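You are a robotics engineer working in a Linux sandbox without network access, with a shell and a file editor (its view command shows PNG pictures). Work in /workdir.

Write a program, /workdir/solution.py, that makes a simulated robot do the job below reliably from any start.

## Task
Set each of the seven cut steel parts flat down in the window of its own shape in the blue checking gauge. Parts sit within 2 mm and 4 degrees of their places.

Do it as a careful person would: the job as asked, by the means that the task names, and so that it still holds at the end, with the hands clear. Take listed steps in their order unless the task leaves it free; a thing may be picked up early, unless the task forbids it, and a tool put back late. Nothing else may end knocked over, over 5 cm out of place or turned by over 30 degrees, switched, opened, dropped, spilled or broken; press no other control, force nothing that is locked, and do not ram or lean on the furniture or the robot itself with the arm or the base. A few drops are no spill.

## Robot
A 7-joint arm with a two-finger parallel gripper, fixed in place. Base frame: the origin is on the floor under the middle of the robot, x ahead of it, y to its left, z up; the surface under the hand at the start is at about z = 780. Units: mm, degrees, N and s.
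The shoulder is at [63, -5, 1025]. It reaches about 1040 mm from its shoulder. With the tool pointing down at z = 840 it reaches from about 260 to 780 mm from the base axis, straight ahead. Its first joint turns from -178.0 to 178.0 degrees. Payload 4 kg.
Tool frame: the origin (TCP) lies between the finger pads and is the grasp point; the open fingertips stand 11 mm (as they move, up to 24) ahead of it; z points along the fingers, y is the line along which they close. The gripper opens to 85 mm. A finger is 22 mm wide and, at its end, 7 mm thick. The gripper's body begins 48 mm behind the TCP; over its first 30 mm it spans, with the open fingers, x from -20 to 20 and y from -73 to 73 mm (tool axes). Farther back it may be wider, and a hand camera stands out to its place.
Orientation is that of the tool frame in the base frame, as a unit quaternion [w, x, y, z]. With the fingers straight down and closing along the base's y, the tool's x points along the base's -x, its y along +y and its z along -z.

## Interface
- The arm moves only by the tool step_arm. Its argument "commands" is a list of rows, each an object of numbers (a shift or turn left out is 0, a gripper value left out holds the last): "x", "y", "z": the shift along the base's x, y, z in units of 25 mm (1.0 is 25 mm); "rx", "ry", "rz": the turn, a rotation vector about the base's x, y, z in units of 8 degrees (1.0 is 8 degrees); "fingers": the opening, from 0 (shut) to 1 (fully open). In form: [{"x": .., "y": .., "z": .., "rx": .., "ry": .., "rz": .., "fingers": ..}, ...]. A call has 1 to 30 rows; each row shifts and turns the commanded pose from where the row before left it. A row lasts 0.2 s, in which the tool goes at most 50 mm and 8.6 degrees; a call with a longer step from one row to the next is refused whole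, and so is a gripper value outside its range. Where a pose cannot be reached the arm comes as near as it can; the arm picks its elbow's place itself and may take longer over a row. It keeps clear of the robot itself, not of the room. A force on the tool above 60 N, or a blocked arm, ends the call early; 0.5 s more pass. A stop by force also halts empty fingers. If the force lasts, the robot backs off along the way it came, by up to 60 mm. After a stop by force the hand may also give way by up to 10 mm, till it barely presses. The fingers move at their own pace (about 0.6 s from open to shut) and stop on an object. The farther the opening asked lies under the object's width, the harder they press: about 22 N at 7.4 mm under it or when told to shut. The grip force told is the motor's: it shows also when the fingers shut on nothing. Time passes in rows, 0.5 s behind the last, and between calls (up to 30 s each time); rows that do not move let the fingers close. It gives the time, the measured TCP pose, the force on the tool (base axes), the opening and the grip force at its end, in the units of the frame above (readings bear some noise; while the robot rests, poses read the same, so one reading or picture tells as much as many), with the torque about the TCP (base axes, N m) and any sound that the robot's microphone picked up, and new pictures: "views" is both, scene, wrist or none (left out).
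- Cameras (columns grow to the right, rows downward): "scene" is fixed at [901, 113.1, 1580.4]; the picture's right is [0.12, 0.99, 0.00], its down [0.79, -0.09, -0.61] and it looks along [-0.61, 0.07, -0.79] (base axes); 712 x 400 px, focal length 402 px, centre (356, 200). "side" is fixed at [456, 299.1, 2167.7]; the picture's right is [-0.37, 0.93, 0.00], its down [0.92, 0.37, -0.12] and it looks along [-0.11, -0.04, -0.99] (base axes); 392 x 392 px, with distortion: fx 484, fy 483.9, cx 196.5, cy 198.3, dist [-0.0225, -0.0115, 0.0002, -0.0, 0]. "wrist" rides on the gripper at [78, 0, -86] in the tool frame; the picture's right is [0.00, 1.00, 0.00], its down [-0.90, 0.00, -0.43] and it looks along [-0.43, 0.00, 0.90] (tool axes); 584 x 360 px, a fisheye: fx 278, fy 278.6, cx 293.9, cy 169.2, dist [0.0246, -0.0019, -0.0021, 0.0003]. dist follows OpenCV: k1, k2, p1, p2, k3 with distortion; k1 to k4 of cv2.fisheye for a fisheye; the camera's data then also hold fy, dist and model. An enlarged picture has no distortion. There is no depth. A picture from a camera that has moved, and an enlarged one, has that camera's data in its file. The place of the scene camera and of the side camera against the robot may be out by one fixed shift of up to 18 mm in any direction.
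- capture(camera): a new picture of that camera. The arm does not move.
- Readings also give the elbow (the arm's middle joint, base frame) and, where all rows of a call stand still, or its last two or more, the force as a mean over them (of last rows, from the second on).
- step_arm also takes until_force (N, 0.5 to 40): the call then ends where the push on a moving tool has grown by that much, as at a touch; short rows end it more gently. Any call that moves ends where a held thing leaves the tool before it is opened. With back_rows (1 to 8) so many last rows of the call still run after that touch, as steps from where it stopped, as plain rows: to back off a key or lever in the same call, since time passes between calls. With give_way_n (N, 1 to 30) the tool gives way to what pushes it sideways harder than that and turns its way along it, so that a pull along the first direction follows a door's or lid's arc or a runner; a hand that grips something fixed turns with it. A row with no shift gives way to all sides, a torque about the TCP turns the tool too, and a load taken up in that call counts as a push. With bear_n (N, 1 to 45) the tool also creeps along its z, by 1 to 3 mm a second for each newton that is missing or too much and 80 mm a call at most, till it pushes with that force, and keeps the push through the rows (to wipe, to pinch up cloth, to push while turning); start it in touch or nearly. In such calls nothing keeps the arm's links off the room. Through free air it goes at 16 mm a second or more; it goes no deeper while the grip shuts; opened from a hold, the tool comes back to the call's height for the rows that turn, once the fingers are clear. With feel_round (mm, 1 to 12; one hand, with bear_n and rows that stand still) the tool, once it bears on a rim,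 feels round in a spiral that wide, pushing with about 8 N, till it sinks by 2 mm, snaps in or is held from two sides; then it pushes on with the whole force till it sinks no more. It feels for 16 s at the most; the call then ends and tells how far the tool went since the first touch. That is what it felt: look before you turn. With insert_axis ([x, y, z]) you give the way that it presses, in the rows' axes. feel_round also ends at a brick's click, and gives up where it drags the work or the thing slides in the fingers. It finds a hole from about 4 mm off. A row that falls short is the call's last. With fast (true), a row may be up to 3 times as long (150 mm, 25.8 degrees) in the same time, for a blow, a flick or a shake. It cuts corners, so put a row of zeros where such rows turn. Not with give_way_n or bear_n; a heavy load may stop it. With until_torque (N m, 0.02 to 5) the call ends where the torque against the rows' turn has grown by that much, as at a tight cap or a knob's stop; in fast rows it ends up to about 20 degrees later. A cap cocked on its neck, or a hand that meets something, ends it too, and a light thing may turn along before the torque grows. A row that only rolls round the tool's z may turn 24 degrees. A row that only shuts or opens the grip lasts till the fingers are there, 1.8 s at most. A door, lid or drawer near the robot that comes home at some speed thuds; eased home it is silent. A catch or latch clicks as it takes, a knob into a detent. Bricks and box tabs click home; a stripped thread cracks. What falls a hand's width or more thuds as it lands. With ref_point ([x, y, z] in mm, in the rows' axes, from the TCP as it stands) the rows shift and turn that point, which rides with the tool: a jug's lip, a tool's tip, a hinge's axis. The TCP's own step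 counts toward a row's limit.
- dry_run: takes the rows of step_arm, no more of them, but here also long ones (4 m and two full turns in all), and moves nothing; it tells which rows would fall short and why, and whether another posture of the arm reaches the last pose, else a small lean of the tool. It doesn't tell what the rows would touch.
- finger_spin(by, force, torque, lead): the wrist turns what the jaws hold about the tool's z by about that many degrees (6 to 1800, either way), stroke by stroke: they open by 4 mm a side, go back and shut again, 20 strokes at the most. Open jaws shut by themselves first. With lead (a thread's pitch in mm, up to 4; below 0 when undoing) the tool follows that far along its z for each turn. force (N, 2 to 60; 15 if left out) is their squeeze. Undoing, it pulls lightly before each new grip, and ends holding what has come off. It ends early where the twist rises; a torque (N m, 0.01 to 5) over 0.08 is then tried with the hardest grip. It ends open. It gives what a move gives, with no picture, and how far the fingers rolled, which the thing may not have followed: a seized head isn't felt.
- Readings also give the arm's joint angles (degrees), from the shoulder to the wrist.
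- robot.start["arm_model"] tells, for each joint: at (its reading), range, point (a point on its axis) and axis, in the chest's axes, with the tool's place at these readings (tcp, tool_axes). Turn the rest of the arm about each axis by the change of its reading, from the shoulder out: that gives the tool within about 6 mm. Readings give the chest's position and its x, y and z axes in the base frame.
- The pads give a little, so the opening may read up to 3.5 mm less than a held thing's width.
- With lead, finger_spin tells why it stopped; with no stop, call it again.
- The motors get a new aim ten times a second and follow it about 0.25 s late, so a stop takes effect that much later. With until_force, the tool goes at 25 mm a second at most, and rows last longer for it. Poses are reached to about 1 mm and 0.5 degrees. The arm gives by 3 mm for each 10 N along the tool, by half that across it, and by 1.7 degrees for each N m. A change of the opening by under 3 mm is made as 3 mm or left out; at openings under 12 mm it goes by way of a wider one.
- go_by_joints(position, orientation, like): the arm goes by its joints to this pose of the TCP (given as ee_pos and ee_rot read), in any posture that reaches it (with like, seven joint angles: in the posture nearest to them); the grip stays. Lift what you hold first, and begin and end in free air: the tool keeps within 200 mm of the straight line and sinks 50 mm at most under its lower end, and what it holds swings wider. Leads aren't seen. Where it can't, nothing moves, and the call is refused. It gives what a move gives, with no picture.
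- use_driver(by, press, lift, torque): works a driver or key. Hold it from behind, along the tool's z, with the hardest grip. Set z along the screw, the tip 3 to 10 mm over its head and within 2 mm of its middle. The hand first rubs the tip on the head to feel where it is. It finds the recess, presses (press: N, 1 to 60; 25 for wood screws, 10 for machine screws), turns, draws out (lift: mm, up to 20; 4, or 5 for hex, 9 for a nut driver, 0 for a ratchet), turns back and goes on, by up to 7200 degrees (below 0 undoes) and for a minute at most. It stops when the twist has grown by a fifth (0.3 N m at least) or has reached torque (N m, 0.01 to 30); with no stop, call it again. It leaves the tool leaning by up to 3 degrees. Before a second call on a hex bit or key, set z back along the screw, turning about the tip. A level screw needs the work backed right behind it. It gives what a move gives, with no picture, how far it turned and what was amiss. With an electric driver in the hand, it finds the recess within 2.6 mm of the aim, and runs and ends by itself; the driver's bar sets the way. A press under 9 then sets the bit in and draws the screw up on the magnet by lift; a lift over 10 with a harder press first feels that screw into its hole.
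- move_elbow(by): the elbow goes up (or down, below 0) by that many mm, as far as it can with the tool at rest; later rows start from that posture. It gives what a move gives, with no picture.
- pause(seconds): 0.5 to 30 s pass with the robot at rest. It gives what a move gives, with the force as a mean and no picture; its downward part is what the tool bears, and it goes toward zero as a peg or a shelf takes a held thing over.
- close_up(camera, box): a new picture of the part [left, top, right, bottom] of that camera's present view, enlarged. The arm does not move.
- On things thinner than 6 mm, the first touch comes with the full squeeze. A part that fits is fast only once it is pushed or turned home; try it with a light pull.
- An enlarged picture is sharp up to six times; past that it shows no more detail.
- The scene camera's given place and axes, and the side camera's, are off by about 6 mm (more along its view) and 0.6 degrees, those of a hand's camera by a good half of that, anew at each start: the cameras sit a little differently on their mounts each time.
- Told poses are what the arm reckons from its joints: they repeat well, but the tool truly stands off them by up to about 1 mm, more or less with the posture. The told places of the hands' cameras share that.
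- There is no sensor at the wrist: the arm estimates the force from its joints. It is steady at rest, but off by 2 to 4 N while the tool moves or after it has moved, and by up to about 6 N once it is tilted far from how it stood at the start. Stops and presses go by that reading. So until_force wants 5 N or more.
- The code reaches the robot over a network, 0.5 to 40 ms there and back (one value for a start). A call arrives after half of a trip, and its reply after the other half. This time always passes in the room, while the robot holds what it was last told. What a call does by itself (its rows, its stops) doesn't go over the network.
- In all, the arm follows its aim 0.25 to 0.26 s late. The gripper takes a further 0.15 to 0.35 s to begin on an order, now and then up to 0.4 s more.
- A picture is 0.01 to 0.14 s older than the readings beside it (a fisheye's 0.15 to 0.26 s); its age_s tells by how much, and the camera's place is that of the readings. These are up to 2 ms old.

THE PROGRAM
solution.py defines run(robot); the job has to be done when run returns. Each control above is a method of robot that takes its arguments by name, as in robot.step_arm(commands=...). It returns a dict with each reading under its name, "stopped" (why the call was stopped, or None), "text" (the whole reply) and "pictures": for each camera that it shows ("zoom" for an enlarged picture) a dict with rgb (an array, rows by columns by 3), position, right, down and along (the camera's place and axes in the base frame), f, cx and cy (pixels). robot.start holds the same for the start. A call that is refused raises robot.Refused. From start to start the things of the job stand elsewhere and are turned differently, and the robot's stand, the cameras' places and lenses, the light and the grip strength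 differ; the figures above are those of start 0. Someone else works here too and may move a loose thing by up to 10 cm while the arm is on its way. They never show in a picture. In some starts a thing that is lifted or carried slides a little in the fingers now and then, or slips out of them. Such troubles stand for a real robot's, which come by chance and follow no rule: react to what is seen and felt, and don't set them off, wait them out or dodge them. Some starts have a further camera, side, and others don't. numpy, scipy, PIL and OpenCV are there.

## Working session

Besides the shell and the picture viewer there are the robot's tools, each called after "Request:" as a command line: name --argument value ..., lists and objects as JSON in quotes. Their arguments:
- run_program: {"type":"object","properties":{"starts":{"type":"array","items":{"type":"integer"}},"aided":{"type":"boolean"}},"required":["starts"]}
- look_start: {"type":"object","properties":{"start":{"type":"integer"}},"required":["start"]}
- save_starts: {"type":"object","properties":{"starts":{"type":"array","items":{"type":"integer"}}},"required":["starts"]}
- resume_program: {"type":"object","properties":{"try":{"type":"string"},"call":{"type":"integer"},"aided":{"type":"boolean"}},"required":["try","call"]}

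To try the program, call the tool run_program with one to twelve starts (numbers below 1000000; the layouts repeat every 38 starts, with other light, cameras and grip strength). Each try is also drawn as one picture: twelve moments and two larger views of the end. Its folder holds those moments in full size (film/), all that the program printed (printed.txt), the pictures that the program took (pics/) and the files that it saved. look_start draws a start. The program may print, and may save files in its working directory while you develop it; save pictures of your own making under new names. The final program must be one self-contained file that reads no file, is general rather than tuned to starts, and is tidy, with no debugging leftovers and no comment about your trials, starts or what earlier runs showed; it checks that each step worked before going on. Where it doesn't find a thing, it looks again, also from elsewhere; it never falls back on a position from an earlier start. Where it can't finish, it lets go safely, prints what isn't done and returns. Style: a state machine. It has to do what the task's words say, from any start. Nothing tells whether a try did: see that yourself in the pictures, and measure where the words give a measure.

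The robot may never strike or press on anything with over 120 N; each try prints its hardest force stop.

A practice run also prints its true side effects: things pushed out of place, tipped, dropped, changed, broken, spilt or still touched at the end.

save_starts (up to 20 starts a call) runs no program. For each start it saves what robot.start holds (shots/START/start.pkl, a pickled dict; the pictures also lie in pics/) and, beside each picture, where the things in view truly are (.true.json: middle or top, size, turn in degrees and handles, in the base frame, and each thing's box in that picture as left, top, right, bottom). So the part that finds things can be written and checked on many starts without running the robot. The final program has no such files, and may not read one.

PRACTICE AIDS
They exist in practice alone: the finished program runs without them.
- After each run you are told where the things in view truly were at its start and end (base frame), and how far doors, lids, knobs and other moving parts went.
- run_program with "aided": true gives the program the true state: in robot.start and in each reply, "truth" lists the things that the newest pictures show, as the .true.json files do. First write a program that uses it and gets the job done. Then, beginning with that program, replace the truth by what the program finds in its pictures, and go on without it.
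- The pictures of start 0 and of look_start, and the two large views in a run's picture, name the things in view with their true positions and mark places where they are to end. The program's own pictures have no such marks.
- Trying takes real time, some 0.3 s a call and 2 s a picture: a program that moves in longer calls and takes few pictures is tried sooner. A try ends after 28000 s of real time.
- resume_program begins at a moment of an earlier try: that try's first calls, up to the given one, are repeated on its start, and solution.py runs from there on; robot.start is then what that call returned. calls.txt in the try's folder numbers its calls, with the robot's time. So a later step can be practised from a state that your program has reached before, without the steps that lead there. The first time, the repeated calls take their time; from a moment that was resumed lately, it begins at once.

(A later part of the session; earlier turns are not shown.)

```bash
cd /workdir && cat src/a_geometry.py src/b_vision.py
```

```text
"""Set seven cut steel parts into their windows in the blue checking gauge.

Units are mm, degrees and N. A pose is a 4x4 matrix, in the base frame unless said otherwise.
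A part's frame lies in the middle of its upper face, the gauge's frame in the middle of its
blue face; z points out of these faces.
"""
import collections
import contextlib
import itertools

import cv2
import numpy as np
from scipy.ndimage import gaussian_filter1d, maximum_filter, minimum_filter1d
from scipy.optimize import least_squares
from scipy.spatial.transform import Rotation

BENCH_Z = 780.0          # rough height of the bench; the gauge's face gives the exact one
BOARD_HEIGHT = 5.0       # the boards on which the parts lie
THICKNESS = 20.0         # of every part
CHAMFER = 0.8            # on every edge of the parts and of the gauge
GAUGE_SIZE = (300.0, 200.0)
GAUGE_HEIGHT = 19.0      # blue face above the bench
WINDOW_DEPTH = 6.0
WINDOW_MARGIN = 1.6      # a window's mouth is this much wider than its part, all round
PIN_HEIGHT = 5.0         # locating pins above the blue face


# ---------------------------------------------------------------- poses

def make_pose(rotation=None, position=(0.0, 0.0, 0.0)):
    pose = np.eye(4)
    if rotation is not None:
        pose[:3, :3] = rotation
    pose[:3, 3] = position
    return pose


def shift(x=0.0, y=0.0, z=0.0):
    return make_pose(position=(x, y, z))


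def turn(x=0.0, y=0.0, z=0.0):
    """The pose of a rotation vector."""
    return make_pose(Rotation.from_rotvec((x, y, z), degrees=True).as_matrix())


def inverse(pose):
    return make_pose(pose[:3, :3].T, -pose[:3, :3].T @ pose[:3, 3])


def apply(pose, points):
    return points @ pose[:3, :3].T + pose[:3, 3]


def rotation_vector(pose):
    return Rotation.from_matrix(pose[:3, :3]).as_rotvec(degrees=True)


def distance(a, b):
    return float(np.linalg.norm(a[:3, 3] - b[:3, 3]))


def angle_between(a, b):
    return float(np.linalg.norm(rotation_vector(inverse(a) @ b)))


def tilt_of(pose):
    """How far a pose's z axis is from the vertical."""
    return float(np.degrees(np.arccos(min(1.0, abs(pose[2, 2])))))


def yaw_of(pose):
    return float(np.degrees(np.arctan2(pose[1, 0], pose[0, 0])))


def wrap(angle):
    return (angle + 180.0) % 360.0 - 180.0


def unit(vectors):
    return vectors / np.linalg.norm(vectors, axis=-1, keepdims=True)


def at_height(points, z=0.0):
    """Plane points as points in space."""
    points = np.asarray(points, float)
    return np.concatenate([points, np.full(points.shape[:-1] + (1,), z)], axis=-1)


# ---------------------------------------------------------------- shapes

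def arc(x, y, radius, start, end, sides):
    angles = np.radians(np.linspace(start, end, sides + 1))
    return [(x + radius * np.cos(a), y + radius * np.sin(a)) for a in angles]


def edge_samples(polygon, offset, spacing):
    """Points along a polygon's edges, moved by offset to their right, and those normals."""
    normals = unit(np.roll(polygon, -1, axis=0) - polygon) @ np.array([[0, -1], [1, 0]])
    before = np.roll(normals, 1, axis=0)
    corners = polygon + offset * (normals + before) / (1 + np.sum(normals * before, 1))[:, None]
    points, directions = [], []
    for a, b, normal in zip(corners, np.roll(corners, -1, axis=0), normals):
        usable = np.linalg.norm(b - a) - 1.0
        count = max(1, round(usable / spacing))
        points += [a + unit(b - a) * (0.5 + usable * (k + 0.5) / count) for k in range(count)]
        directions += [normal] * count
    return at_height(points), at_height(directions)


class Shape:
    """The drawing of a part: outline (anticlockwise), holes, and the ways to grip it.

    A grip is (x, y, direction of closing, width). Grips are listed best first.
    """

    def __init__(self, outline, holes, grips, half_turn=False):
        self.outline = np.array(outline, float)
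        self.holes = [np.array(arc(x, y, r, 360, 30, 11)) for x, y, r in holes]
        self.grips = grips
        self.symmetries = [turn(), turn(z=180)] if half_turn else [turn()]
        self.corners = np.vstack([at_height(self.outline), at_height(self.outline, -THICKNESS)])
        rings = [edge_samples(ring, -CHAMFER, 1.5) for ring in [self.outline] + self.holes]
        self.face_edge = tuple(np.vstack(column) for column in zip(*rings))
        mouth, outward = edge_samples(self.outline, WINDOW_MARGIN, 1.5)
        self.window_edge = mouth, -outward
        grid = np.array(list(itertools.product(np.arange(-40, 41, 4.0), repeat=2)))
        depth = np.max([self.outside(grid)] + [-polygon_distance(h, grid) for h in self.holes], 0)
        self.face_inside = at_height(grid[depth < -3.5])

    def outside(self, points):
        return polygon_distance(self.outline, points)

    def clearance(self, pose, points):
        """How far points are from the part when it is at this pose."""
        local = apply(inverse(pose), points)
        return prism_distance(self.outside(local[:, :2]), local[:, 2], THICKNESS)

    def box(self, pose):
        return pose, self.corners.min(axis=0) - 1.0, self.corners.max(axis=0) + 1.0


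def polygon_distance(polygon, points):
    """Distance of points from a polygon, below zero inside it."""
    contour = polygon.astype(np.float32)
    return -np.array([cv2.pointPolygonTest(contour, (x, y), True) for x, y in points.tolist()])


def prism_distance(sideways, z, thickness):
    upright = np.maximum(z, -thickness - z)
    outside = np.hypot(np.maximum(sideways, 0.0), np.maximum(upright, 0.0))
    return outside + np.minimum(np.maximum(sideways, upright), 0.0)


SHAPES = {
    "lug": Shape(
        [(-23, -30.5), (23, -30.5)] + arc(0, 7.5, 23, 0, 180, 8),
        [(0, 7.5, 9)],
        [(0, -4, 0, 46), (0, 0, 90, 61)]),
    "gusset": Shape(
        [(-30, -16), (-16, -30), (28, -30), (30, -28), (30, -18), (-18, 30), (-28, 30), (-30, 28)],
        [],
        [(-8.5, -8.5, 45, 41)]),
    "angle": Shape(
        [(-23, -32), (-21, -34), (21, -34), (23, -32), (23, -14), (21, -12), (-1, -12), (-1, 32),
         (-3, 34), (-21, 34), (-23, 32)],
        [],
        [(-12, 2, 0, 22), (-10, 0, 90, 68), (0, -21, 0, 46)]),
    "tee": Shape(
        [(-11, -30), (-9, -32), (9, -32), (11, -30), (11, 10), (23, 10), (25, 12), (25, 30),
         (23, 32), (-23, 32), (-25, 30), (-25, 12), (-23, 10), (-11, 10)],
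        [],
        [(0, -4, 0, 22), (0, 0, 90, 64), (0, 19, 0, 50)]),
    "flange": Shape(
        [(21, -9), (21, 9)] + arc(0, 27, 11, 24, 156, 6)
        + [(-21, 9), (-21, -9)] + arc(0, -27, 11, 204, 336, 6),
        [(0, 0, 13), (0, 27, 5), (0, -27, 5)],
        [(0, 0, 0, 42)], half_turn=True),
    "link": Shape(
        [(-12, -6.8)] + arc(0, -20, 18, 157.5, 382.5, 10) + [(12, -6.8)]
        + arc(0, 26, 12, 0, 180, 8),
        [(0, -20, 8), (0, 26, 5)],
        [(0, 7, 0, 24)]),
    "fork": Shape(
        arc(0, -9, 23, 180, 360, 8) + [(23, 32), (9, 32), (9, -2), (-9, -2), (-9, 32), (-23, 32)],
        [],
        [(0, 1, 0, 46)]),
}
PLATE = np.array([(-1, -1), (1, -1), (1, 1), (-1, 1)]) * np.array(GAUGE_SIZE) / 2
PLATE_EDGE = edge_samples(PLATE, -CHAMFER, 3.0)


# ---------------------------------------------------------------- the hand

FULL_OPENING = 85.0


def fingertip(opening):
    """How far the fingertips stand ahead of the TCP; they swing forward as they close."""
    return 11.0 + 0.93 * (np.sqrt(57.15 ** 2 - (opening / 2 - 4.9) ** 2) - 43.0)


def hand_boxes(tool, opening):
    """The gripper as boxes (pose, low corner, high corner): pads, their backs, links, body."""
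    tip, gap = fingertip(opening), opening / 2
    boxes = [(tool, (-22, -45, -160), (22, 45, -54))]
    for side in (tool, tool @ turn(z=180)):
        boxes += [(side, (-11, gap, tip - 40), (11, gap + 7.5, tip)),
                  (side, (-9, gap + 7, tip - 45), (9, gap + 17, tip - 14)),
                  (side, (-19, gap + 2, tip - 60), (19, gap + 28, tip - 38)),
                  (side, (-20, min(gap, 10), -60), (20, 73, tip - 56))]
    return boxes


def hidden(eye, points, boxes):
    """Which points lie behind one of the boxes, seen from eye."""
    result = np.zeros(len(points), bool)
    for pose, low, high in boxes:
        back = inverse(pose)
        origin = apply(back, eye)
        rays = apply(back, points) - origin
        rays[rays == 0] = 1e-9
        a, b = (np.array(low) - origin) / rays, (np.array(high) - origin) / rays
        enter, leave = np.minimum(a, b).max(axis=1), np.maximum(a, b).min(axis=1)
        result |= (enter < leave) & (enter < 1.0) & (leave > 0.0)
    return result


# ---------------------------------------------------------------- pictures

def told_camera(picture):
    axes = np.array([picture["right"], picture["down"], picture["along"]], float).T
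    return make_pose(Rotation.from_matrix(axes).as_matrix(), picture["position"])


def white_balance(picture):
    """Gains for red, green and blue that take the cast out of a picture of the mostly grey room."""
    rgb = np.asarray(picture["rgb"], np.float32).reshape(-1, 3)
    rgb = rgb[(rgb.min(axis=1) > 30) & (rgb.max(axis=1) < 245)]
    return 1.0 / np.median(rgb / rgb.mean(axis=1, keepdims=True), axis=0)


class View:
    """A picture without distortion, its camera's pose, and the things that block its sight."""

    def __init__(self, picture, camera, gains, tool=None, opening=FULL_OPENING):
        self.camera, self.tool = camera, tool
        self.blockers = [] if tool is None else hand_boxes(tool, opening)
        self.focal = float(picture["f"])
        self.centre = np.array([picture["cx"], picture["cy"]], float) - 0.5
        red, green, blue = np.moveaxis(np.asarray(picture["rgb"], np.float32) * gains, -1, 0)
        light = (red + green + blue) / 3
        self.colour = np.dstack([light, blue - red, green - (red + blue) / 2])
        self.blue = (blue - red) / (light + 15.0)
        self.size = np.array(light.shape[::-1])

    @property
    def eye(self):
        return self.camera[:3, 3]

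    def project(self, points):
        local = apply(inverse(self.camera), points)
        return local[..., :2] / np.maximum(local[..., 2:], 1.0) * self.focal + self.centre

    def rays(self, pixels):
        return at_height((pixels - self.centre) / self.focal, 1.0) @ self.camera[:3, :3].T

    def on_level(self, pixels, z):
        """Where the pixels' rays meet the level z."""
        rays = self.rays(pixels)
        return self.eye + rays * (z - self.eye[2]) / np.minimum(rays[:, 2:], -1e-3)

    def pixel_size(self, point):
        """The width of a pixel at this point."""
        return max(float(apply(inverse(self.camera), point)[2]), 1.0) / self.focal

    def sees(self, points, blockers=()):
        pixels = self.project(points)
        inside = np.all((pixels > 4) & (pixels < self.size - 5), axis=-1)
        return inside & ~hidden(self.eye, points, self.blockers + list(blockers))


def sample(image, pixels):
    flat = pixels.reshape(len(pixels), -1, 2).astype(np.float32)
    values = cv2.remap(image, flat, None, cv2.INTER_LINEAR, borderMode=cv2.BORDER_REPLICATE)
    return values.reshape(pixels.shape[:-1] + image.shape[2:])


def plane_grid(plane, half_x, half_y, step):
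    xs, ys = np.arange(-half_x, half_x + 1e-6, step), np.arange(-half_y, half_y + 1e-6, step)
    return apply(plane, at_height(np.stack(np.meshgrid(xs, ys), axis=-1)))


# ---------------------------------------------------------------- fitting outlines to pictures

PROFILE_STEP = 0.5       # pixels
BLUE = 0.25              # least blueness of the gauge's face
NEAR_REACHES = (3.5, 3.0, 2.5, 2.0, 2.0, 2.0)   # how far each round of a fit looks for edges
WIDE_REACHES = (4.5, 4.0, 3.5) + NEAR_REACHES


def steel_edge(view, pixels):
    """Where each profile first leaves the even face of a part: (index, found)."""
    profiles = sample(view.colour, pixels).mean(axis=2)
    slope = np.linalg.norm(gaussian_filter1d(profiles, 1.5, axis=1, order=1, mode="nearest"),
                           axis=2) / PROFILE_STEP
    noise = np.percentile(slope, 25)
    rise = slope - minimum_filter1d(slope, 9, axis=1, origin=4, mode="nearest")
    least = np.maximum(2.5 * noise + 0.3, 0.07 * slope.max(axis=1, keepdims=True))
    peak = np.zeros(slope.shape, bool)
    peak[:, 1:-1] = (slope[:, 1:-1] >= slope[:, :-2]) & (slope[:, 1:-1] > slope[:, 2:])
    peak &= rise > least
    index = np.maximum(np.argmax(peak, axis=1), 1)
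    rows = np.arange(len(index))
    before, here, after = (slope[rows, index + k] for k in (-1, 0, 1))
    fraction = 0.5 * (before - after) / np.minimum(before - 2 * here + after, -1e-6)
    return index + np.clip(fraction, -0.5, 0.5), peak.any(axis=1)


def blue_edge(view, pixels):
    """Where each profile leaves the blue face of the gauge: (index, found)."""
    profiles = sample(view.colour[..., 1], pixels).mean(axis=2)
    ends = sample(view.blue, pixels[:, [0, -1]]).mean(axis=2)
    high, low = profiles[:, :3].mean(axis=1), np.sort(profiles, axis=1)[:, :4].mean(axis=1)
    middle = (high + low) / 2
    index = np.maximum(np.argmax(profiles < middle[:, None], axis=1), 1)
    rows = np.arange(len(index))
    before, here = profiles[rows, index - 1], profiles[rows, index]
    fraction = np.clip((before - middle) / np.maximum(before - here, 1e-6), 0.0, 1.0)
    return index - 1 + fraction, (ends[:, 0] > BLUE) & (ends[:, 1] < 0.5 * ends[:, 0])


def measure_edge(view, pose, edge, finder, reach, blockers):
    """Look across a flat outline, from its material outward, for the edge in the picture.

    Gives, in the outline's frame, the visible points and for each: the unit normal of the plane
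    through the eye and the edge as seen, the point's distance from that plane, whether the edge
    was found, how wide the chamfer beyond it looks, and the size of a pixel.
    """
    points, normals = edge
    world = apply(pose, points)
    outward = normals @ pose[:3, :3].T
    seen = view.sees(world - 1.5 * outward, blockers) & view.sees(world, blockers)
    if seen.sum() < 8 or (view.eye - pose[:3, 3]) @ pose[:3, 2] <= 0:
        return None
    points, world, outward = points[seen], world[seen], outward[seen]
    tangents = np.cross(pose[:3, 2], outward)
    pixels = view.project(world)
    along = unit(view.project(world + 0.5 * tangents) - pixels)
    across = np.stack([along[:, 1], -along[:, 0]], axis=1)
    across *= np.sign(np.sum(across * (view.project(world + 0.5 * outward) - pixels), 1))[:, None]
    pixel = view.pixel_size(world.mean(axis=0))
    count = int(max(reach / pixel, 4.0) / PROFILE_STEP)
    steps = np.arange(-count, count + 1) * PROFILE_STEP
    sides = np.linspace(-1, 1, 5) * max(0.7 / pixel, 1.5)
    grid = (pixels[:, None, None] + steps[:, None, None] * across[:, None, None]
            + sides[:, None] * along[:, None, None])
    index, found = finder(view, grid)
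    rays = view.rays(pixels + ((index - count) * PROFILE_STEP)[:, None] * across)
    planes = unit(np.cross(rays, tangents))
    planes *= np.sign(np.sum(planes * outward, axis=1))[:, None]
    gaps = np.sum(planes * (view.eye - world), axis=1)
    chamfers = CHAMFER * np.maximum(np.sum(planes * (outward - pose[:3, 2]), axis=1), 0.0)
    return points, planes @ pose[:3, :3], gaps, found, chamfers, np.full(len(gaps), pixel)


class Fit:
    """A fitted pose, the share of the visible outline that bears it out, and how much is visible."""

    def __init__(self, pose, support=0.0, visible=0.0):
        self.pose, self.support, self.visible = pose, support, visible

    def good(self, support=0.7, visible=0.5):
        return self.support >= support and self.visible >= visible


def fit_outline(pose, views, edge, finder, spread, reaches, blockers=(), blend=0.0):
    """Move a pose until its outline lies on the edges in all views.

    spread tells how far the pose may be out: about and along its x, y and z.
    blend is the chance that a chamfer looks like the face, so that its far edge is what is seen.
    """
    prior = pose
    stiffness = np.diag(1.0 / np.concatenate([np.radians(spread[:3]), spread[3:]]) ** 2)
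    slack = 0.12 if len(views) == 1 else 0.25
    for reach in reaches:
        measured = [measure_edge(view, pose, edge, finder, reach, blockers) for view in views]
        measured = [m for m in measured if m is not None]
        if not measured:
            return Fit(pose)
        points, planes, gaps, found, chamfers, pixel = map(np.concatenate, zip(*measured))
        accuracy = np.hypot(slack, 0.3 * pixel)
        jacobian = np.hstack([np.cross(points, planes), planes])
        away = inverse(prior) @ pose
        offset = np.concatenate([np.radians(rotation_vector(away)), away[:3, 3]])
        step = np.zeros(6)
        for width in np.geomspace(max(reach - 1.5, 0.1), max(0.15 * (reach - 1.5), 0.05), 6):
            errors = gaps - jacobian @ step
            near = (1 - blend) / (1 + (errors / (accuracy + width)) ** 2) ** 2
            far = blend / (1 + ((errors - chamfers) / (accuracy + width)) ** 2) ** 2
            weighted = jacobian.T * (0.3 * found * (near + far) / accuracy ** 2)
            wanted = gaps - chamfers * far / (near + far)
            step = np.linalg.solve(weighted @ jacobian + stiffness,
                                   weighted @ wanted - stiffness @ offset)
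        pose = pose @ shift(*step[3:]) @ turn(*np.degrees(step[:3]))
    errors = gaps - jacobian @ step
    on_edge = found & (np.abs(errors) < 2.2 * accuracy)
    on_chamfer = found & (errors > 0) & (errors < chamfers + 2.2 * accuracy)
    borne = np.where(on_edge, 1.0, 0.8 * on_chamfer)
    shares = np.split(borne, np.cumsum([len(m[0]) for m in measured])[:-1])
    support = min(share.mean() for share in shares)
    return Fit(pose, float(support), max(len(share) for share in shares) / len(edge[0]))


def fit_part(name, pose, view, spread, reaches=NEAR_REACHES):
    return fit_outline(pose, [view], SHAPES[name].face_edge, steel_edge, spread, reaches, blend=0.3)
```

```bash
cd /workdir && cat src/c_search.py src/d_robot.py src/e_grasp.py
```

```text
# ---------------------------------------------------------------- searching pictures

MAP_STEP = 1.5           # cell size of an edge map
MAP_BORDER = 30          # cells round the searched area, enough for the largest shape
DIRECTIONS = 12


class EdgeMap:
    """The edges that a view shows on a plane, sorted by direction, to match outlines against."""

    def __init__(self, view, plane, radius):
        self.plane, self.cells = plane, 2 * int(radius / MAP_STEP) + 1
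        half = (self.cells // 2 + MAP_BORDER) * MAP_STEP
        grid = plane_grid(plane, half, half, MAP_STEP / 2)
        blur = 0.3 * MAP_STEP / view.pixel_size(plane[:3, 3])
        flat = sample(cv2.GaussianBlur(view.colour, (0, 0), max(blur, 0.6)), view.project(grid))
        dx, dy = (cv2.Sobel(flat, -1, *order) / (4 * MAP_STEP) for order in ((1, 0), (0, 1)))
        xx, xy, yy = (np.sum(product, axis=2) for product in (dx * dx, dx * dy, dy * dy))
        strength = np.sqrt(xx + yy)
        edge = strength ** 2 / (strength ** 2 + (1.0 + 2.0 * np.median(strength)) ** 2)
        coarse = grid[::2, ::2]
        seen = view.sees(coarse.reshape(-1, 3)).reshape(coarse.shape[:2])
        self.layers = []
        for angle in np.arange(DIRECTIONS) * np.pi / DIRECTIONS:
            c, s = float(np.cos(angle)), float(np.sin(angle))
            aligned = (xx * c * c + 2 * xy * c * s + yy * s * s) / (xx + yy + 1e-6)
            response = edge * np.clip((aligned - 0.75) / 0.15, 0.0, 1.0)
            self.layers.append(maximum_filter(response, 5)[::2, ::2] * seen)
        self.busy = np.ascontiguousarray(edge[::2, ::2])

    def mean_over(self, layers, points):
        """For each place of a pattern, the mean of the layers at its points."""
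        total = np.zeros((self.cells, self.cells), np.float32)
        offsets = np.round(points[:, :2] / MAP_STEP).astype(int) + MAP_BORDER
        for layer, (x, y) in zip(layers, offsets.tolist()):
            total += layer[y:y + self.cells, x:x + self.cells]
        return total / len(points)

    def matches(self, edge, inside, count=2):
        """The best places for an outline with an even inside, as (score, pose)."""
        points, normals, inside = edge[0][::3], edge[1][::3], inside[::3]
        yaws, scores = np.arange(0, 360, 5), []
        for yaw in yaws:
            spin = turn(z=yaw)
            across = apply(spin, normals)
            bins = np.round(np.arctan2(across[:, 1], across[:, 0]) / np.pi * DIRECTIONS)
            layers = [self.layers[int(k) % DIRECTIONS] for k in bins]
            scores.append(self.mean_over(layers, apply(spin, points))
                          - self.mean_over([self.busy] * len(inside), apply(spin, inside)))
        scores = np.array(scores)
        found = []
        for _ in range(count):
            k, row, column = np.unravel_index(np.argmax(scores), scores.shape)
            x, y = (np.array([column, row]) - self.cells // 2) * MAP_STEP
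            found.append((float(scores[k, row, column]), self.plane @ shift(x, y) @ turn(z=yaws[k])))
            similar = np.abs(wrap(yaws - yaws[k])) < 25
            scores[similar, max(row - 7, 0):row + 8, max(column - 7, 0):column + 8] = -1.0
        return found


def find_part(name, view, maps, plausible, visible=0.75):
    """The best plausible fit of a part among its matches in the edge maps, or None."""
    shape = SHAPES[name]
    matches = [match for edges in maps for match in edges.matches(shape.face_edge, shape.face_inside)]
    fits = []
    for score, pose in sorted(matches, key=lambda match: -match[0])[:8]:
        if score > 0.35:
            fits.append(fit_part(name, pose, view, (12, 12, 10, 8, 8, 12), WIDE_REACHES))
    fits = [fit for fit in fits if fit.good(0.83, visible) and plausible(name, fit.pose)]
    return max(fits, key=lambda fit: fit.support, default=None)


def blue_plate(view, z):
    """The largest blue patch as a rectangle on the level z: (pose, length, width), or None."""
    mask = (cv2.GaussianBlur(view.blue, (0, 0), 1.0) > BLUE) & (view.colour[..., 1] > 12)
    contours, _ = cv2.findContours(mask.astype(np.uint8), cv2.RETR_EXTERNAL, cv2.CHAIN_APPROX_NONE)
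    contour = max(contours, key=cv2.contourArea, default=None)
    if contour is None or cv2.contourArea(contour) < 300:
        return None
    outline = view.on_level(contour[:, 0].astype(float), z)[:, :2].astype(np.float32)
    (x, y), (length, width), yaw = cv2.minAreaRect(outline)
    if length < width:
        length, width, yaw = width, length, yaw + 90
    return shift(x, y, z) @ turn(z=yaw), length, width


def calibrate(mount, gauge, sightings):
    """The camera's place on the tool and the level gauge's pose that best explain sightings.

    A sighting is a pose of the tool and the gauge's pose in the camera's frame as seen from it.
    """
    def unpack(values):
        return (mount @ shift(*values[:3]) @ turn(*values[3:6]),
                shift(*values[6:9]) @ gauge @ turn(z=values[9]))

    def misfit(values):
        new_mount, new_gauge = unpack(values)
        errors = [inverse(new_gauge) @ tool @ new_mount @ seen for tool, seen in sightings]
        return np.concatenate([np.r_[e[:3, 3], 2 * rotation_vector(e)] for e in errors]
                              + [0.05 * values[:3]])

    result = least_squares(misfit, np.zeros(10))
    return (*unpack(result.x), float(np.abs(result.fun).max()))


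# ---------------------------------------------------------------- the arm and its camera

ROW_TIME, ROW_SHIFT, ROW_TURN, MOST_ROWS = 0.2, 25.0, 8.0, 30
TOUCH_FORCE = 10.0
SHOULDER = np.array([60.0, 0.0, 1025.0])
UPPER_ARM, FOREARM, HAND_LENGTH = 421.0, 314.0, 310.0


def azimuth(point):
    return float(np.degrees(np.arctan2(point[1] - SHOULDER[1], point[0] - SHOULDER[0])))


def twist_of(tool):
    """The tool's heading against the arm's, which is about the angle of the last joint."""
    return wrap(yaw_of(tool) - azimuth(tool[:3, 3]))


def wrist_of(tool):
    return tool[:3, 3] - HAND_LENGTH * tool[:3, 2]


def highest_elbow(wrist):
    span = min(np.linalg.norm(wrist - SHOULDER), UPPER_ARM + FOREARM - 0.1)
    line = unit(wrist - SHOULDER)
    along = (span ** 2 + UPPER_ARM ** 2 - FOREARM ** 2) / (2 * span)
    up = unit(np.array([0.0, 0.0, 1.0]) - line[2] * line)
    return SHOULDER + along * line + np.sqrt(UPPER_ARM ** 2 - along ** 2) * up


def reach_margin(tool):
    """How easily the arm takes this pose with its elbow up; below zero it cannot."""
    wrist = wrist_of(tool)
    span, out = np.linalg.norm(wrist - SHOULDER), np.linalg.norm((wrist - SHOULDER)[:2])
    margin = min(UPPER_ARM + FOREARM - 10.0 - span, span - 270.0, out - 150.0)
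    if margin < 0:
        return margin
    bend = np.degrees(np.arccos(np.clip(unit(wrist - highest_elbow(wrist)) @ tool[:3, 2], -1, 1)))
    return min(margin, 3.0 * (112.0 - bend))


def raised(pose, z):
    """The pose, lifted to the height z if it is lower."""
    return shift(z=max(0.0, z - pose[2, 3])) @ pose


class Arm:
    """Moves the tool along straight lines, turning it the way that the last joint allows."""

    def __init__(self, robot):
        self.robot = robot
        self.read(robot.start)
        self.aim = self.pose
        self.free_z = BENCH_Z + 100.0

    def read(self, reply):
        w, x, y, z = reply["ee_rot"]
        self.pose = make_pose(Rotation.from_quat([x, y, z, w]).as_matrix(), reply["ee_pos"])
        self.opening, self.joints = reply["width"], reply["joint angles"]
        self.elbow, self.stopped = np.array(reply["elbow"], float), reply.get("stopped")

    def path(self, goals, speed):
        """One pose for each row on the way from the present aim through the goals."""
        poses, start = [self.aim], self.aim
        twist = self.joints[6] + wrap(twist_of(start) - self.joints[6])
        for goal in goals:
            end_twist = twist + wrap(twist_of(goal) - twist)
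            if abs(end_twist) > 180 and abs(end_twist - twist) > 10:
                end_twist = wrap(end_twist)
            leans = [turn(z=-yaw_of(pose)) @ make_pose(pose[:3, :3]) for pose in (start, goal)]
            change = rotation_vector(inverse(leans[0]) @ leans[1])
            swing = end_twist - twist + wrap(azimuth(goal[:3, 3]) - azimuth(start[:3, 3]))
            rows = max(distance(start, goal) / (speed * ROW_TIME),
                       (abs(swing) + np.linalg.norm(change)) / ROW_TURN)
            for share in np.linspace(0, 1, int(np.ceil(rows - 1e-3)) + 1)[1:]:
                position = start[:3, 3] + share * (goal[:3, 3] - start[:3, 3])
                poses.append(shift(*position) @ turn(z=yaw_of(start) + share * swing)
                             @ leans[0] @ turn(*share * change))
            start, twist = goal, end_twist
        return poses

    def move(self, goals, speed=200.0, opening=None, guarded=False, rest=2):
        """Go through the goals; tells whether the last one was reached with no stop."""
        poses = self.path(goals, speed)
        rows = []
        for before, after in zip(poses, poses[1:]):
            step = (after[:3, 3] - before[:3, 3]) / ROW_SHIFT
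            spin = rotation_vector(after @ inverse(before)) / ROW_TURN
            rows.append(dict(zip(("x", "y", "z", "rx", "ry", "rz"), np.r_[step, spin].tolist())))
        rows += [{} for _ in range(rest if rows else max(rest, 1))]
        if opening is not None:
            rows[0]["fingers"] = min(1.0, opening / FULL_OPENING)
        options = {"until_force": TOUCH_FORCE} if guarded else {}
        for first in range(0, len(rows), MOST_ROWS):
            self.read(self.robot.step_arm(commands=rows[first:first + MOST_ROWS], **options))
            if self.stopped:
                break
        goal = poses[-1]
        arrived = (not self.stopped and distance(self.pose, goal) < 4.0
                   and angle_between(self.pose, goal) < 3.0)
        # Taking the aim half way to the measured pose works off the arm's standing error.
        halfway = (goal[:3, 3] + self.pose[:3, 3]) / 2
        self.aim = make_pose(goal[:3, :3], halfway) if arrived else self.pose
        return arrived

    def set_fingers(self, opening):
        self.move([], opening=opening, rest=5)

    def rise(self, height, speed=100.0):
        return self.move([shift(z=height) @ self.aim], speed)

    def feel_round(self, radius):
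        """Bear down lightly and feel round in a spiral until the held part sinks."""
        self.read(self.robot.step_arm(commands=[{}, {}], bear_n=TOUCH_FORCE, feel_round=radius,
                                      insert_axis=[0, 0, -1]))
        self.aim = self.pose

    def travel(self, goal, opening=FULL_OPENING):
        """Take the empty hand to a pose, by way of the free air over the bench."""
        for again in (False, True):
            if again:
                self.change_posture(goal)
            elif np.linalg.norm(self.elbow - highest_elbow(wrist_of(self.pose))) > 120.0:
                self.read(self.robot.move_elbow(by=200))
            way = [raised(self.aim, self.free_z), raised(goal, self.free_z), goal]
            if self.move(way, opening=opening, rest=3):
                return True
        return False

    def change_posture(self, goal):
        """Go high over the goal in the arm's plain posture, with the elbow up."""
        high = self.free_z + 55.0
        self.move([raised(self.aim, high)])
        over = raised(goal, high)
        x, y, z, w = Rotation.from_matrix(over[:3, :3]).as_quat().tolist()
        like = [azimuth(over[:3, 3]), 30, 0, 90, 0, 60, float(np.clip(twist_of(over), -170, 170))]
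        with contextlib.suppress(self.robot.Refused):
            self.read(self.robot.go_by_joints(position=over[:3, 3].tolist(),
                                              orientation=[w, x, y, z], like=like))
            self.aim = self.pose


class Eye:
    """The camera on the wrist."""

    CLEAR_SIGHT = 15.0   # a line of sight this far from the tool's axis passes clear of the fingers

    def __init__(self, robot, arm):
        self.robot, self.arm = robot, arm
        self.lens = robot.start["pictures"]["wrist"]
        self.told_mount = inverse(arm.pose) @ told_camera(self.lens)
        self.mount = self.told_mount
        self.gains = white_balance(self.lens)

    def snap(self, point, radius):
        """An enlarged view of all that lies within radius of a point."""
        local = apply(inverse(self.arm.pose @ self.mount), point)
        aside = max(np.hypot(*local[:2]), 1e-6)
        centre = (np.array([self.lens["cx"], self.lens["cy"]])
                  + self.lens["f"] * np.arctan2(aside, local[2]) * local[:2] / aside)
        size = np.array(np.shape(self.lens["rgb"])[1::-1])
        half = min(self.lens["f"] * np.arctan2(radius, np.linalg.norm(local)), size.min() / 2)
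        centre = np.clip(centre, half, size - half)
        box = np.r_[centre - half, centre + half].tolist()
        picture = self.robot.close_up(camera="wrist", box=box)["pictures"]["zoom"]
        # The picture's axes tell the tool's turn more finely than the arm's rounded reading.
        axes = (told_camera(picture) @ inverse(self.told_mount))[:3, :3]
        tool = make_pose(axes, self.arm.pose[:3, 3])
        return View(picture, tool @ self.mount, self.gains, tool, self.arm.opening)

    def look(self, point, span, radius, twist=0.0, slant=-15.0):
        """View a point from span away, the line of sight slanting outward; None if out of reach."""
        for extra in (0, 8, -8, 16, -16, 24, 32, 40, 48):
            sight = turn(z=azimuth(point)) @ turn(y=-slant - extra) @ turn(z=twist) @ turn(x=180)
            tool = (shift(*point) @ sight @ shift(z=-span) @ turn(y=self.CLEAR_SIGHT)
                    @ shift(*-self.mount[:3, 3]))
            tool = raised(tool, self.arm.free_z)
            if reach_margin(tool) > 8.0:
                return self.snap(point, radius) if self.arm.travel(tool) else None
        return None


# ---------------------------------------------------------------- planning grasps

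GRIP_DEPTH = 11.5        # of the pads' lowest corner, under the part's upper face
PAD_HALF_WIDTH = 11.0
RELEASE_GAP = 4.0        # between pad and part, on letting go
LEANS = (0, 6, -6, 12, -12, 18, -18, 25, -25)


class Grasp:
    """A way to hold a part: the tool's pose in the part's frame, and the fingers' openings."""

    def __init__(self, grip, flip, lean, gap):
        x, y, direction, self.width = grip
        self.key = (grip, flip)
        self.opening = min(self.width + 2 * gap, FULL_OPENING)
        depth = ((GRIP_DEPTH - PAD_HALF_WIDTH * abs(np.sin(np.radians(lean))))
                 / np.cos(np.radians(lean)))
        self.tool = (shift(x, y) @ turn(z=direction + 90 + flip) @ turn(x=180) @ turn(y=lean)
                     @ shift(z=depth - fingertip(self.width)))


def hand_points(tool, opening):
    """Points all over the fingers and under the camera."""
    shares = np.array(list(itertools.product(np.linspace(0, 1, 6), (0, 1), (0.6, 1))))
    boxes = hand_boxes(tool, opening)[1:] + [(tool, (55, -25, -110), (100, 25, -68))]
    return np.vstack([apply(pose, low + shares * np.subtract(high, low))
                      for pose, low, high in boxes])


class Bench:
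    """What is known of the work place: the gauge, its windows, and where the parts are."""

    def __init__(self):
        self.gauge = None
        self.windows = {}    # name: pose in the gauge's frame
        self.parts = {}      # name: pose, as last seen
        self.seated = set()
        self.stale = False   # whether the gauge has to be found anew

    def set_gauge(self, gauge):
        """Take a new pose of the gauge; the windows and the seated parts go with it."""
        if self.gauge is not None:
            gauge = min(gauge, gauge @ turn(z=180), key=lambda pose: angle_between(pose, self.gauge))
            for name in self.seated:
                self.parts[name] = gauge @ inverse(self.gauge) @ self.parts[name]
        self.gauge, self.stale = gauge, False

    @property
    def z(self):
        return self.gauge[2, 3] - GAUGE_HEIGHT

    def seats(self, name, gauge=None):
        """The poses in which a part sits in its window."""
        window = (self.gauge if gauge is None else gauge) @ self.windows[name]
        seat = window @ shift(z=THICKNESS - WINDOW_DEPTH)
        return [seat @ symmetry for symmetry in SHAPES[name].symmetries]

    def nearest_seat(self, name, pose, gauge=None):
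        return min(self.seats(name, gauge), key=lambda seat: angle_between(seat, pose))

    def seat_error(self, name, pose, gauge=None):
        """How far a part's corners are, at most, beside and above or below their seated places."""
        corners = SHAPES[name].corners
        error = apply(pose, corners) - apply(self.nearest_seat(name, pose, gauge), corners)
        return np.hypot(error[:, 0], error[:, 1]).max(), np.abs(error[:, 2]).max()

    def is_seated(self, name, pose):
        """A part can lie this low in the gauge only within the close fit of its window."""
        if name not in self.windows:
            return False
        beside, height = self.seat_error(name, pose)
        return beside < 4.0 and height < 2.8

    def gauge_clearance(self, points):
        local = apply(inverse(self.gauge), points)
        return prism_distance(polygon_distance(PLATE, local[:, :2]), local[:, 2], GAUGE_HEIGHT + 20)

    def plausible(self, name, pose):
        """Whether a part can rest so: on the bench or on something low, and not inside the gauge."""
        corners = apply(pose, SHAPES[name].corners)
        return (-5.0 < corners[:, 2].min() - self.z < 45.0 and tilt_of(pose) < 65.0
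                and self.gauge_clearance(corners).min() > -WINDOW_DEPTH - 2.5)

    def clearance(self, name, points):
        """The least distance of points from the bench, the gauge and all parts but one."""
        low = points[points[:, 2] < self.z + 75.0]
        if not len(low):
            return 20.0
        least = min(low[:, 2].min() - self.z, self.gauge_clearance(low + (0.0, 0.0, 2.0)).min())
        for other, pose in self.parts.items():
            near = low[np.linalg.norm(low - pose[:3, 3], axis=1) < 55.0]
            if other != name and len(near):
                least = min(least, SHAPES[other].clearance(pose, near).min())
        return least

    def carry_z(self, name):
        """The height at which the underside of a carried part is clear of all others."""
        tops = [apply(pose, SHAPES[other].corners)[:, 2].max()
                for other, pose in self.parts.items() if other != name]
        return max(tops + [self.gauge[2, 3] + THICKNESS - WINDOW_DEPTH]) + 14.0

    def hand_cost(self, name, tool, opening):
        """The cost of a pose of the hand, by its reach and by the room round the fingers."""
        reach = min(reach_margin(tool), reach_margin(raised(tool, self.z + 75.0)))
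        if reach < 0:
            return np.inf
        room = self.clearance(name, hand_points(tool, opening))
        if room < 0.5:
            return np.inf
        twist = abs(twist_of(tool))
        return (max(0.0, 20.0 - reach) * 0.4 + max(0.0, 4.5 - room) * 3.0
                + twist / 100.0 + max(0.0, twist - 150.0) * 0.3)

    def plan(self, name, targets, failures):
        """The cheapest way to take a part from where it lies to one of the target poses.

        Gives (cost, grasp, target), or None. Grasps that have failed before cost more.
        """
        best = None
        for (rank, grip), flip, lean, gap in itertools.product(
                enumerate(SHAPES[name].grips), (0, 180), LEANS, (7.0, 4.0)):
            grasp = Grasp(grip, flip, lean, gap)
            cost = 2.0 * rank + 0.3 * abs(lean) + (7.0 - gap) + 6.0 * failures.count(grasp.key)
            if best and cost >= best[0]:
                continue
            cost += self.hand_cost(name, self.parts[name] @ grasp.tool, grasp.opening)
            for target in targets if cost < np.inf else []:
                total = cost + self.hand_cost(name, target @ grasp.tool,
                                              grasp.width + 2 * RELEASE_GAP)
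                if total < (best[0] if best else np.inf):
                    best = total, grasp, target
        return best
```

```bash
cd /workdir && cat src/f_job.py
```

```text
# ---------------------------------------------------------------- the job

MOST_TRIES = 10          # for one part
CARRY_SPEED = 100.0
HOVER = WINDOW_DEPTH + PIN_HEIGHT + 4.0   # a part is lined up this far above its seat
GAUGE_VIEWS = ((-80, 15), (-30, -15), (30, 15), (80, -15))   # twist and slant


def leaning_planes(pose, tilts):
    """Planes through a pose's origin that lean all round by the tilts."""
    return [pose @ turn(tilt * np.cos(a), tilt * np.sin(a))
            for tilt in tilts for a in np.linspace(0, 2 * np.pi, 1 + tilt // 3, endpoint=False)]


class Job:
    """The state machine. Each state is a method that returns the next state."""

    def __init__(self, robot):
        self.robot = robot
        self.arm = Arm(robot)
        self.eye = Eye(robot, self.arm)
        self.bench = Bench()
        self.tries = collections.Counter()
        self.failures = collections.defaultdict(list)   # name: grasps that did not work
        self.free_spots = []   # poses in which parts have lain flat, away from the gauge
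        self.name = None       # the part in work
        self.last_seen = None  # where that part was before it was missed
        self.grasp = None
        self.target = None     # where the part is being taken
        self.held = None       # its pose in the tool's frame, while it is held

    def run(self):
        state = self.find_gauge
        while state:
            try:
                state = state()
            except self.robot.Refused as refusal:
                print(f"A call was refused: {refusal}")
                state = self.finish if self.exhausted("refusals", 4) else self.recover

    def exhausted(self, what, limit):
        """Count one more try at something; tells whether that is more than the limit."""
        self.tries[what] += 1
        return self.tries[what] > limit

    # ------------------------------------------------------------ the gauge

    def find_gauge(self):
        """Bring the wrist camera over the blue plate."""
        if self.exhausted("gauge", 4):
            return self.finish
        z = BENCH_Z + GAUGE_HEIGHT
        picture = self.robot.capture(camera="scene")["pictures"]["scene"]
        patch = blue_plate(View(picture, told_camera(picture), white_balance(picture)), z)
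        guesses = [patch[0][:3, 3]] if patch and patch[1] < 1.3 * GAUGE_SIZE[0] else []
        guesses += [apply(turn(z=angle), np.array([500.0, 0.0, z])) for angle in (0, 35, 70, -35)]
        for point in guesses:
            for _ in range(3):
                view = self.eye.look(point, 330, 300, slant=0.0)
                patch = blue_plate(view, z) if view else None
                if not patch:
                    break
                if np.allclose(patch[1:], GAUGE_SIZE, rtol=0.08):
                    return self.measure_gauge(patch[0], view)
                point = patch[0][:3, 3]
        return self.find_gauge

    def measure_gauge(self, gauge, first_view):
        """View the plate from several sides, to learn its pose and the camera's place on the hand."""
        views = [first_view] + [self.eye.look(gauge[:3, 3], 320, 300, *way) for way in GAUGE_VIEWS]
        views, sightings = [view for view in views if view], []
        for view in list(views):
            fit = fit_outline(gauge, [view], PLATE_EDGE, blue_edge, (5, 5, 5, 30, 30, 30),
                              (16, 14, 10, 6, 3, 2, 2))
            if fit.good(0.75, 0.6):
                sightings.append((view.tool, inverse(view.camera) @ fit.pose))
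            else:
                views.remove(view)
        if len(views) < 3:
            return self.find_gauge
        mount, gauge, misfit = calibrate(self.eye.mount, gauge, sightings)
        if misfit > 3.0:
            return self.find_gauge
        self.eye.mount, self.arm.free_z = mount, gauge[2, 3] - GAUGE_HEIGHT + 100.0
        for view, (_, seen) in zip(views, sightings):
            view.camera = gauge @ inverse(seen)
        self.bench.set_gauge(gauge)
        self.find_windows(views)
        return self.choose

    def find_windows(self, views):
        """Tell the windows apart by their shapes."""
        gauge, windows = self.bench.gauge, self.bench.windows
        for view in views:
            names = [name for name in SHAPES if name not in windows]
            edges = EdgeMap(view, gauge, GAUGE_SIZE[0] / 2) if names else None
            for name in names:
                shape = SHAPES[name]
                fit = max((fit_outline(pose, views, shape.window_edge, blue_edge,
                                       (0.01, 0.01, 10, 5, 5, 0.01), (5, 4, 3, 2.5, 2.5))
                           for _, pose in edges.matches(shape.window_edge, shape.face_inside)),
                          key=lambda fit: fit.support)
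                if fit.good(0.8, 0.9):
                    windows[name] = inverse(gauge) @ fit.pose

    def gauge_in(self, view):
        """The gauge's pose as this view shows it, free of the arm's errors; None if it is not there."""
        bench = self.bench
        edges = [PLATE_EDGE] + [(apply(pose, SHAPES[name].window_edge[0]),
                                 SHAPES[name].window_edge[1] @ pose[:3, :3].T)
                                for name, pose in bench.windows.items() if name not in bench.seated]
        blockers = [SHAPES[name].box(pose) for name, pose in bench.parts.items()]
        fit = fit_outline(bench.gauge, [view], tuple(map(np.vstack, zip(*edges))), blue_edge,
                          (0.1, 0.1, 0.4, 1.0, 1.0, 0.5), (3.5, 3, 2.5, 2), blockers)
        if fit.visible < 0.03:
            return bench.gauge
        return fit.pose if fit.support > 0.4 else None

    # ------------------------------------------------------------ finding parts

    def choose(self):
        """Go on with the part in work, else take the one that is easiest to grasp."""
        bench = self.bench
        left = [name for name in SHAPES if name not in bench.seated and self.tries[name] < MOST_TRIES]
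        if not left:
            return self.check_all
        ready = [name for name in left if name in bench.windows]
        if not ready:
            return self.find_gauge
        if self.name not in ready:
            plans = {name: bench.plan(name, bench.seats(name), self.failures[name])
                     for name in ready if name in bench.parts}
            costs = {name: plan[0] if plan else 1000.0 for name, plan in plans.items()}
            self.name, self.last_seen = min(ready, key=lambda name: costs.get(name, 500.0)), None
        self.tries[self.name] += 1
        return self.inspect if self.name in bench.parts else self.search

    def note_parts(self, view, point, radius, thorough):
        """Update the poses of the loose parts round a point; tells whether the part in work is there.

        A thorough look also finds that part where it leans on something or lies on top of it.
        """
        bench, found = self.bench, set()
        level = shift(*point[:2], bench.z + BOARD_HEIGHT + THICKNESS)
        maps = [EdgeMap(view, level, radius)]
        for name in [name for name in SHAPES if name not in bench.seated]:
            fit = None
            if name in bench.parts:
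                fit = fit_part(name, bench.parts[name], view, (5, 5, 5, 4, 4, 4))
            if not (fit and fit.good(0.8, 0.6) and bench.plausible(name, fit.pose)):
                fit = find_part(name, view, maps, bench.plausible)
            if not fit and thorough and name == self.name:
                planes = [plane for height in (0, 14, 28)
                          for plane in leaning_planes(shift(z=height) @ level, (0, 18, 36))]
                fit = find_part(name, view, (EdgeMap(view, plane, radius) for plane in planes),
                                bench.plausible)
            if fit:
                bench.parts[name] = fit.pose
                found.add(name)
        return self.name in found

    def search(self):
        """Look for the part in work: where it was last, then beside the gauge and over the bench."""
        bench = self.bench
        spots = sorted(itertools.product((290, -290, 150, -150, 430, -430, 0), (0, -110, 110)),
                       key=lambda spot: np.hypot(abs(spot[0]) - 290, spot[1]))
        points = apply(bench.gauge, at_height(spots))
        again = self.exhausted(("search", self.name), 1)
        if self.last_seen is not None:
            points = [self.last_seen] + sorted(points, key=lambda p: np.linalg.norm(p - self.last_seen))
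        else:
            known = np.array([pose[:3, 3] for pose in self.free_spots] + [(0.0, 0.0, 0.0)])
            points = sorted(points, key=lambda p: np.linalg.norm(known - p, axis=1).min() < 140)
        for point in points:
            view = self.eye.look(point, 280, 220, twist=60.0 * again, slant=0.0)
            if view and self.note_parts(view, point, 150, again or self.last_seen is not None):
                return self.inspect
        self.tries[self.name] += MOST_TRIES // 2
        self.name = None
        return self.choose

    def inspect(self):
        """Look closely at the part and at its neighbours."""
        bench, name = self.bench, self.name
        point = bench.parts[name][:3, 3]
        for twist in (0, 70):
            view = self.eye.look(point, 170, 110, twist)
            if view and self.note_parts(view, point, 100, thorough=True):
                return self.plan
        del bench.parts[name]
        self.last_seen = point
        return self.choose

    # ------------------------------------------------------------ picking up

    def plan(self):
        """Choose a grasp that suits the window too, or else one that suits a free spot."""
        bench, name = self.bench, self.name
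        plan = (bench.plan(name, bench.seats(name), self.failures[name])
                or bench.plan(name, self.resting_places(), self.failures[name]))
        if not plan:
            print(f"There is no room to grasp the {name} now.")
            self.name = None
            return self.choose
        _, self.grasp, self.target = plan
        return self.approach

    def resting_places(self):
        """Poses in which the part in work could be put down, clear of the others."""
        others = [pose for name, pose in self.bench.parts.items() if name != self.name]
        return [spot @ turn(z=yaw) for spot in self.free_spots[:3] for yaw in range(0, 360, 60)
                if all(distance(spot, other) > 80.0 for other in others)]

    def approach(self):
        """Stand over the part with open fingers and make sure that it is still there."""
        bench, name, grasp = self.bench, self.name, self.grasp
        pose = bench.parts[name]
        if not self.arm.travel(pose @ shift(z=32.0) @ grasp.tool, grasp.opening):
            self.failures[name].append(grasp.key)
            return self.recover
        fit = fit_part(name, pose, self.eye.snap(pose[:3, 3], 55), (6, 6, 4, 4, 4, 4), WIDE_REACHES)
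        if not fit.good(0.7, 0.4) or distance(fit.pose, pose) > 8.0:
            self.failures[name].append(grasp.key)
            return self.choose
        bench.parts[name] = fit.pose
        if bench.is_seated(name, fit.pose):
            bench.seated.add(name)
            return self.choose
        return self.grip

    def grip(self):
        arm, name, grasp = self.arm, self.name, self.grasp
        pose = self.bench.parts[name]
        way = [pose @ shift(z=GRIP_DEPTH + 8.0) @ grasp.tool, pose @ grasp.tool]
        if arm.move(way, speed=25.0, guarded=True, rest=1):
            arm.set_fingers(0.0)
            if abs(arm.opening - grasp.width) < 4.0:
                self.held = inverse(arm.pose) @ pose
                self.held[1, 3] = inverse(grasp.tool)[1, 3]
                return self.lift
            arm.set_fingers(grasp.opening)
        print(f"The fingers did not get a hold on the {name}.")
        self.failures[name].append(grasp.key)
        return self.recover

    def lift(self):
        bench, name = self.bench, self.name
        pose = bench.parts[name]
        if tilt_of(pose) < 3.0 and bench.gauge_clearance(pose[None, :3, 3])[0] > 50.0:
            self.free_spots.append(shift(*pose[:3, 3]))
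        lowest = apply(pose, SHAPES[name].corners)[:, 2].min()
        self.arm.rise(max(bench.carry_z(name) - lowest, 12.0), speed=60.0)
        if not self.holding():
            return self.dropped
        return self.carry if self.measure_held() else self.put_aside

    def holding(self):
        """Whether the part is still between the fingers; if so, its pose is brought up to date."""
        self.bench.parts[self.name] = self.arm.pose @ self.held
        return self.arm.opening > self.grasp.width - 6.0 and "left" not in (self.arm.stopped or "")

    def measure_held(self):
        """See how the part lies in the fingers, for it may slide; tells whether it was made out."""
        name = self.name
        view = self.eye.snap((self.arm.pose @ self.held)[:3, 3], 52)
        pose = view.tool @ self.held
        fit = fit_part(name, pose, view, (4, 4, 3, 3, 3, 3))
        if not fit.good(0.8, 0.4):
            pads = view.tool @ shift(z=fingertip(self.grasp.width) - GRIP_DEPTH / 2)
            planes = [pads @ shift(z=slide) @ turn(y=tip) @ inverse(pads) @ pose
                      for slide in (0, 6) for tip in (0, -15, 15, -30, 30)]
            other = find_part(name, view, (EdgeMap(view, plane, 25) for plane in planes),
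                              lambda _, found: distance(found, pose) < 35.0, visible=0.4)
            if other and other.support > fit.support:
                fit = other
        if fit.good(0.7, 0.4):
            self.held = inverse(view.tool) @ fit.pose
            self.bench.parts[name] = fit.pose
        return fit.good(0.7, 0.4)

    # ------------------------------------------------------------ setting down

    def tool_for(self, pose):
        """The tool's pose that brings the held part to a pose."""
        symmetric = [pose @ symmetry @ inverse(self.held) for symmetry in SHAPES[self.name].symmetries]
        return min(symmetric, key=lambda tool: angle_between(tool, pose @ self.grasp.tool))

    def carry_over(self, target):
        """Take the held part, level and clear of all others, to over a pose."""
        arm, z = self.arm, self.bench.carry_z(self.name)
        lowest = apply(arm.pose @ self.held, SHAPES[self.name].corners)[:, 2].min()
        way = [shift(z=max(0.0, z - lowest - 2.0)) @ arm.aim, self.tool_for(raised(target, z + THICKNESS))]
        return arm.move(way, CARRY_SPEED, rest=3)

    def carry(self):
        if not self.bench.is_seated(self.name, self.target):
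            return self.put_aside
        arrived = self.carry_over(self.target)
        if not self.holding():
            return self.dropped
        return self.line_up if arrived else self.put_aside

    def line_up(self):
        """Bring the part level and just over its window, as the camera sees the two."""
        arm, bench, name = self.arm, self.bench, self.name
        gauge = self.gauge_in(self.eye.snap(self.target[:3, 3], 130))
        if gauge is None:
            print("The gauge is not where it was.")
            bench.stale = True
            return self.put_aside
        self.target = bench.nearest_seat(name, self.target, gauge)
        for step in range(5):
            if not self.measure_held():
                break
            beside, height = bench.seat_error(name, shift(z=-HOVER) @ bench.parts[name], gauge)
            if height < 2.0 and beside < 0.6 + 0.2 * step:
                return self.insert
            hover = self.tool_for(shift(z=HOVER) @ self.target)
            if reach_margin(hover) < 0:
                break
            arm.move([raised(hover, arm.aim[2, 3]), hover], speed=40.0, rest=3)
            if not self.holding():
                return self.dropped
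        return self.put_aside

    def insert(self):
        """Lower the part until it bears; if that is on the rim, feel for the window."""
        arm, bench, name = self.arm, self.bench, self.name
        for feeling in (False, True):
            if feeling:
                arm.feel_round(3)
            else:
                arm.move([shift(z=-HOVER - 6.0) @ arm.aim], speed=10.0, guarded=True, rest=0)
            if not self.holding():
                return self.dropped
            if self.measure_held():
                underside = apply(bench.parts[name], at_height(SHAPES[name].outline, -THICKNESS))
                if underside[:, 2].max() < bench.gauge[2, 3] - 2.0:
                    return self.release
        print(f"The {name} has not gone into its window.")
        arm.rise(self.target[2, 3] + HOVER - bench.parts[name][2, 3], speed=40.0)
        if not self.holding():
            return self.dropped
        return self.put_aside if self.exhausted(("insert", name, self.tries[name]), 1) else self.line_up

    def let_go(self):
        self.arm.set_fingers(self.arm.opening + 2 * RELEASE_GAP)
        self.held = None
        self.arm.move([shift(z=45.0) @ self.arm.aim], speed=60.0, rest=3)

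    def release(self):
        """Let go, and see that the part sits in its window."""
        bench, name = self.bench, self.name
        self.let_go()
        pose = bench.parts[name]
        fit = fit_part(name, pose, self.eye.snap(pose[:3, 3], 55), (3, 3, 3, 3, 3, 3))
        if fit.good(0.7, 0.4) and bench.is_seated(name, fit.pose):
            bench.parts[name] = fit.pose
            bench.seated.add(name)
            print(f"The {name} is in its window.")
        return self.choose

    # ------------------------------------------------------------ when things go wrong

    def dropped(self):
        print(f"The {self.name} has slipped from the fingers.")
        pose = self.bench.parts[self.name]
        self.bench.parts[self.name] = shift(*pose[:2, 3], self.bench.z + THICKNESS) @ turn(z=yaw_of(pose))
        self.held = None
        return self.recover

    def put_aside(self):
        """Put the held part down on a free spot, to be grasped anew."""
        self.set_down()
        return self.find_gauge if self.bench.stale else self.choose

    def set_down(self):
        arm, bench, name = self.arm, self.bench, self.name
        print(f"Putting the {name} down.")
        self.failures[name].append(self.grasp.key)
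        costs = [(bench.hand_cost(name, self.tool_for(place), arm.opening + 2 * RELEASE_GAP)
                  + distance(place, arm.pose) / 100.0, k, place)
                 for k, place in enumerate(self.resting_places())]
        if costs and min(costs)[0] < np.inf:
            self.carry_over(min(costs)[2])
        if self.holding():
            fall = bench.parts[name][2, 3] - THICKNESS - bench.z
            arm.move([shift(z=-fall - 6.0) @ arm.aim], speed=15.0, guarded=True, rest=0)
            self.holding()
        self.let_go()

    def recover(self):
        """Free the hand and take it up, then go on."""
        if self.held is not None:
            return self.put_aside
        self.arm.move([raised(self.arm.aim, self.arm.free_z)], speed=100.0)
        return self.choose if self.bench.gauge is not None else self.find_gauge

    # ------------------------------------------------------------ the end

    def check_all(self):
        """Look over the gauge once more; a part that has stirred since is looked at closely."""
        bench = self.bench
        doubtful = set(bench.seated)
        for x in (-70.0, 70.0):
            view = self.eye.look(apply(bench.gauge, np.array([x, 0.0, 0.0])), 220, 140, slant=-25.0)
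            for name in list(doubtful) if view else []:
                fit = fit_part(name, bench.parts[name], view, (0.1, 0.1, 3, 3, 3, 0.1))
                if fit.good(0.75, 0.6) and bench.seat_error(name, fit.pose)[0] < 2.2:
                    doubtful.remove(name)
        if not doubtful or self.exhausted("checks", 1):
            return self.finish
        bench.seated -= doubtful
        return self.choose

    def finish(self):
        try:
            if self.held is not None:
                self.set_down()
            self.arm.move([raised(self.arm.aim, self.arm.free_z + 50.0)])
        except self.robot.Refused as refusal:
            print(f"A call was refused: {refusal}")
        left = [name for name in SHAPES if name not in self.bench.seated]
        print(f"Not in the gauge: {', '.join(left)}." if left else "All seven parts are in the gauge.")


def run(robot):
    Job(robot).run()
```

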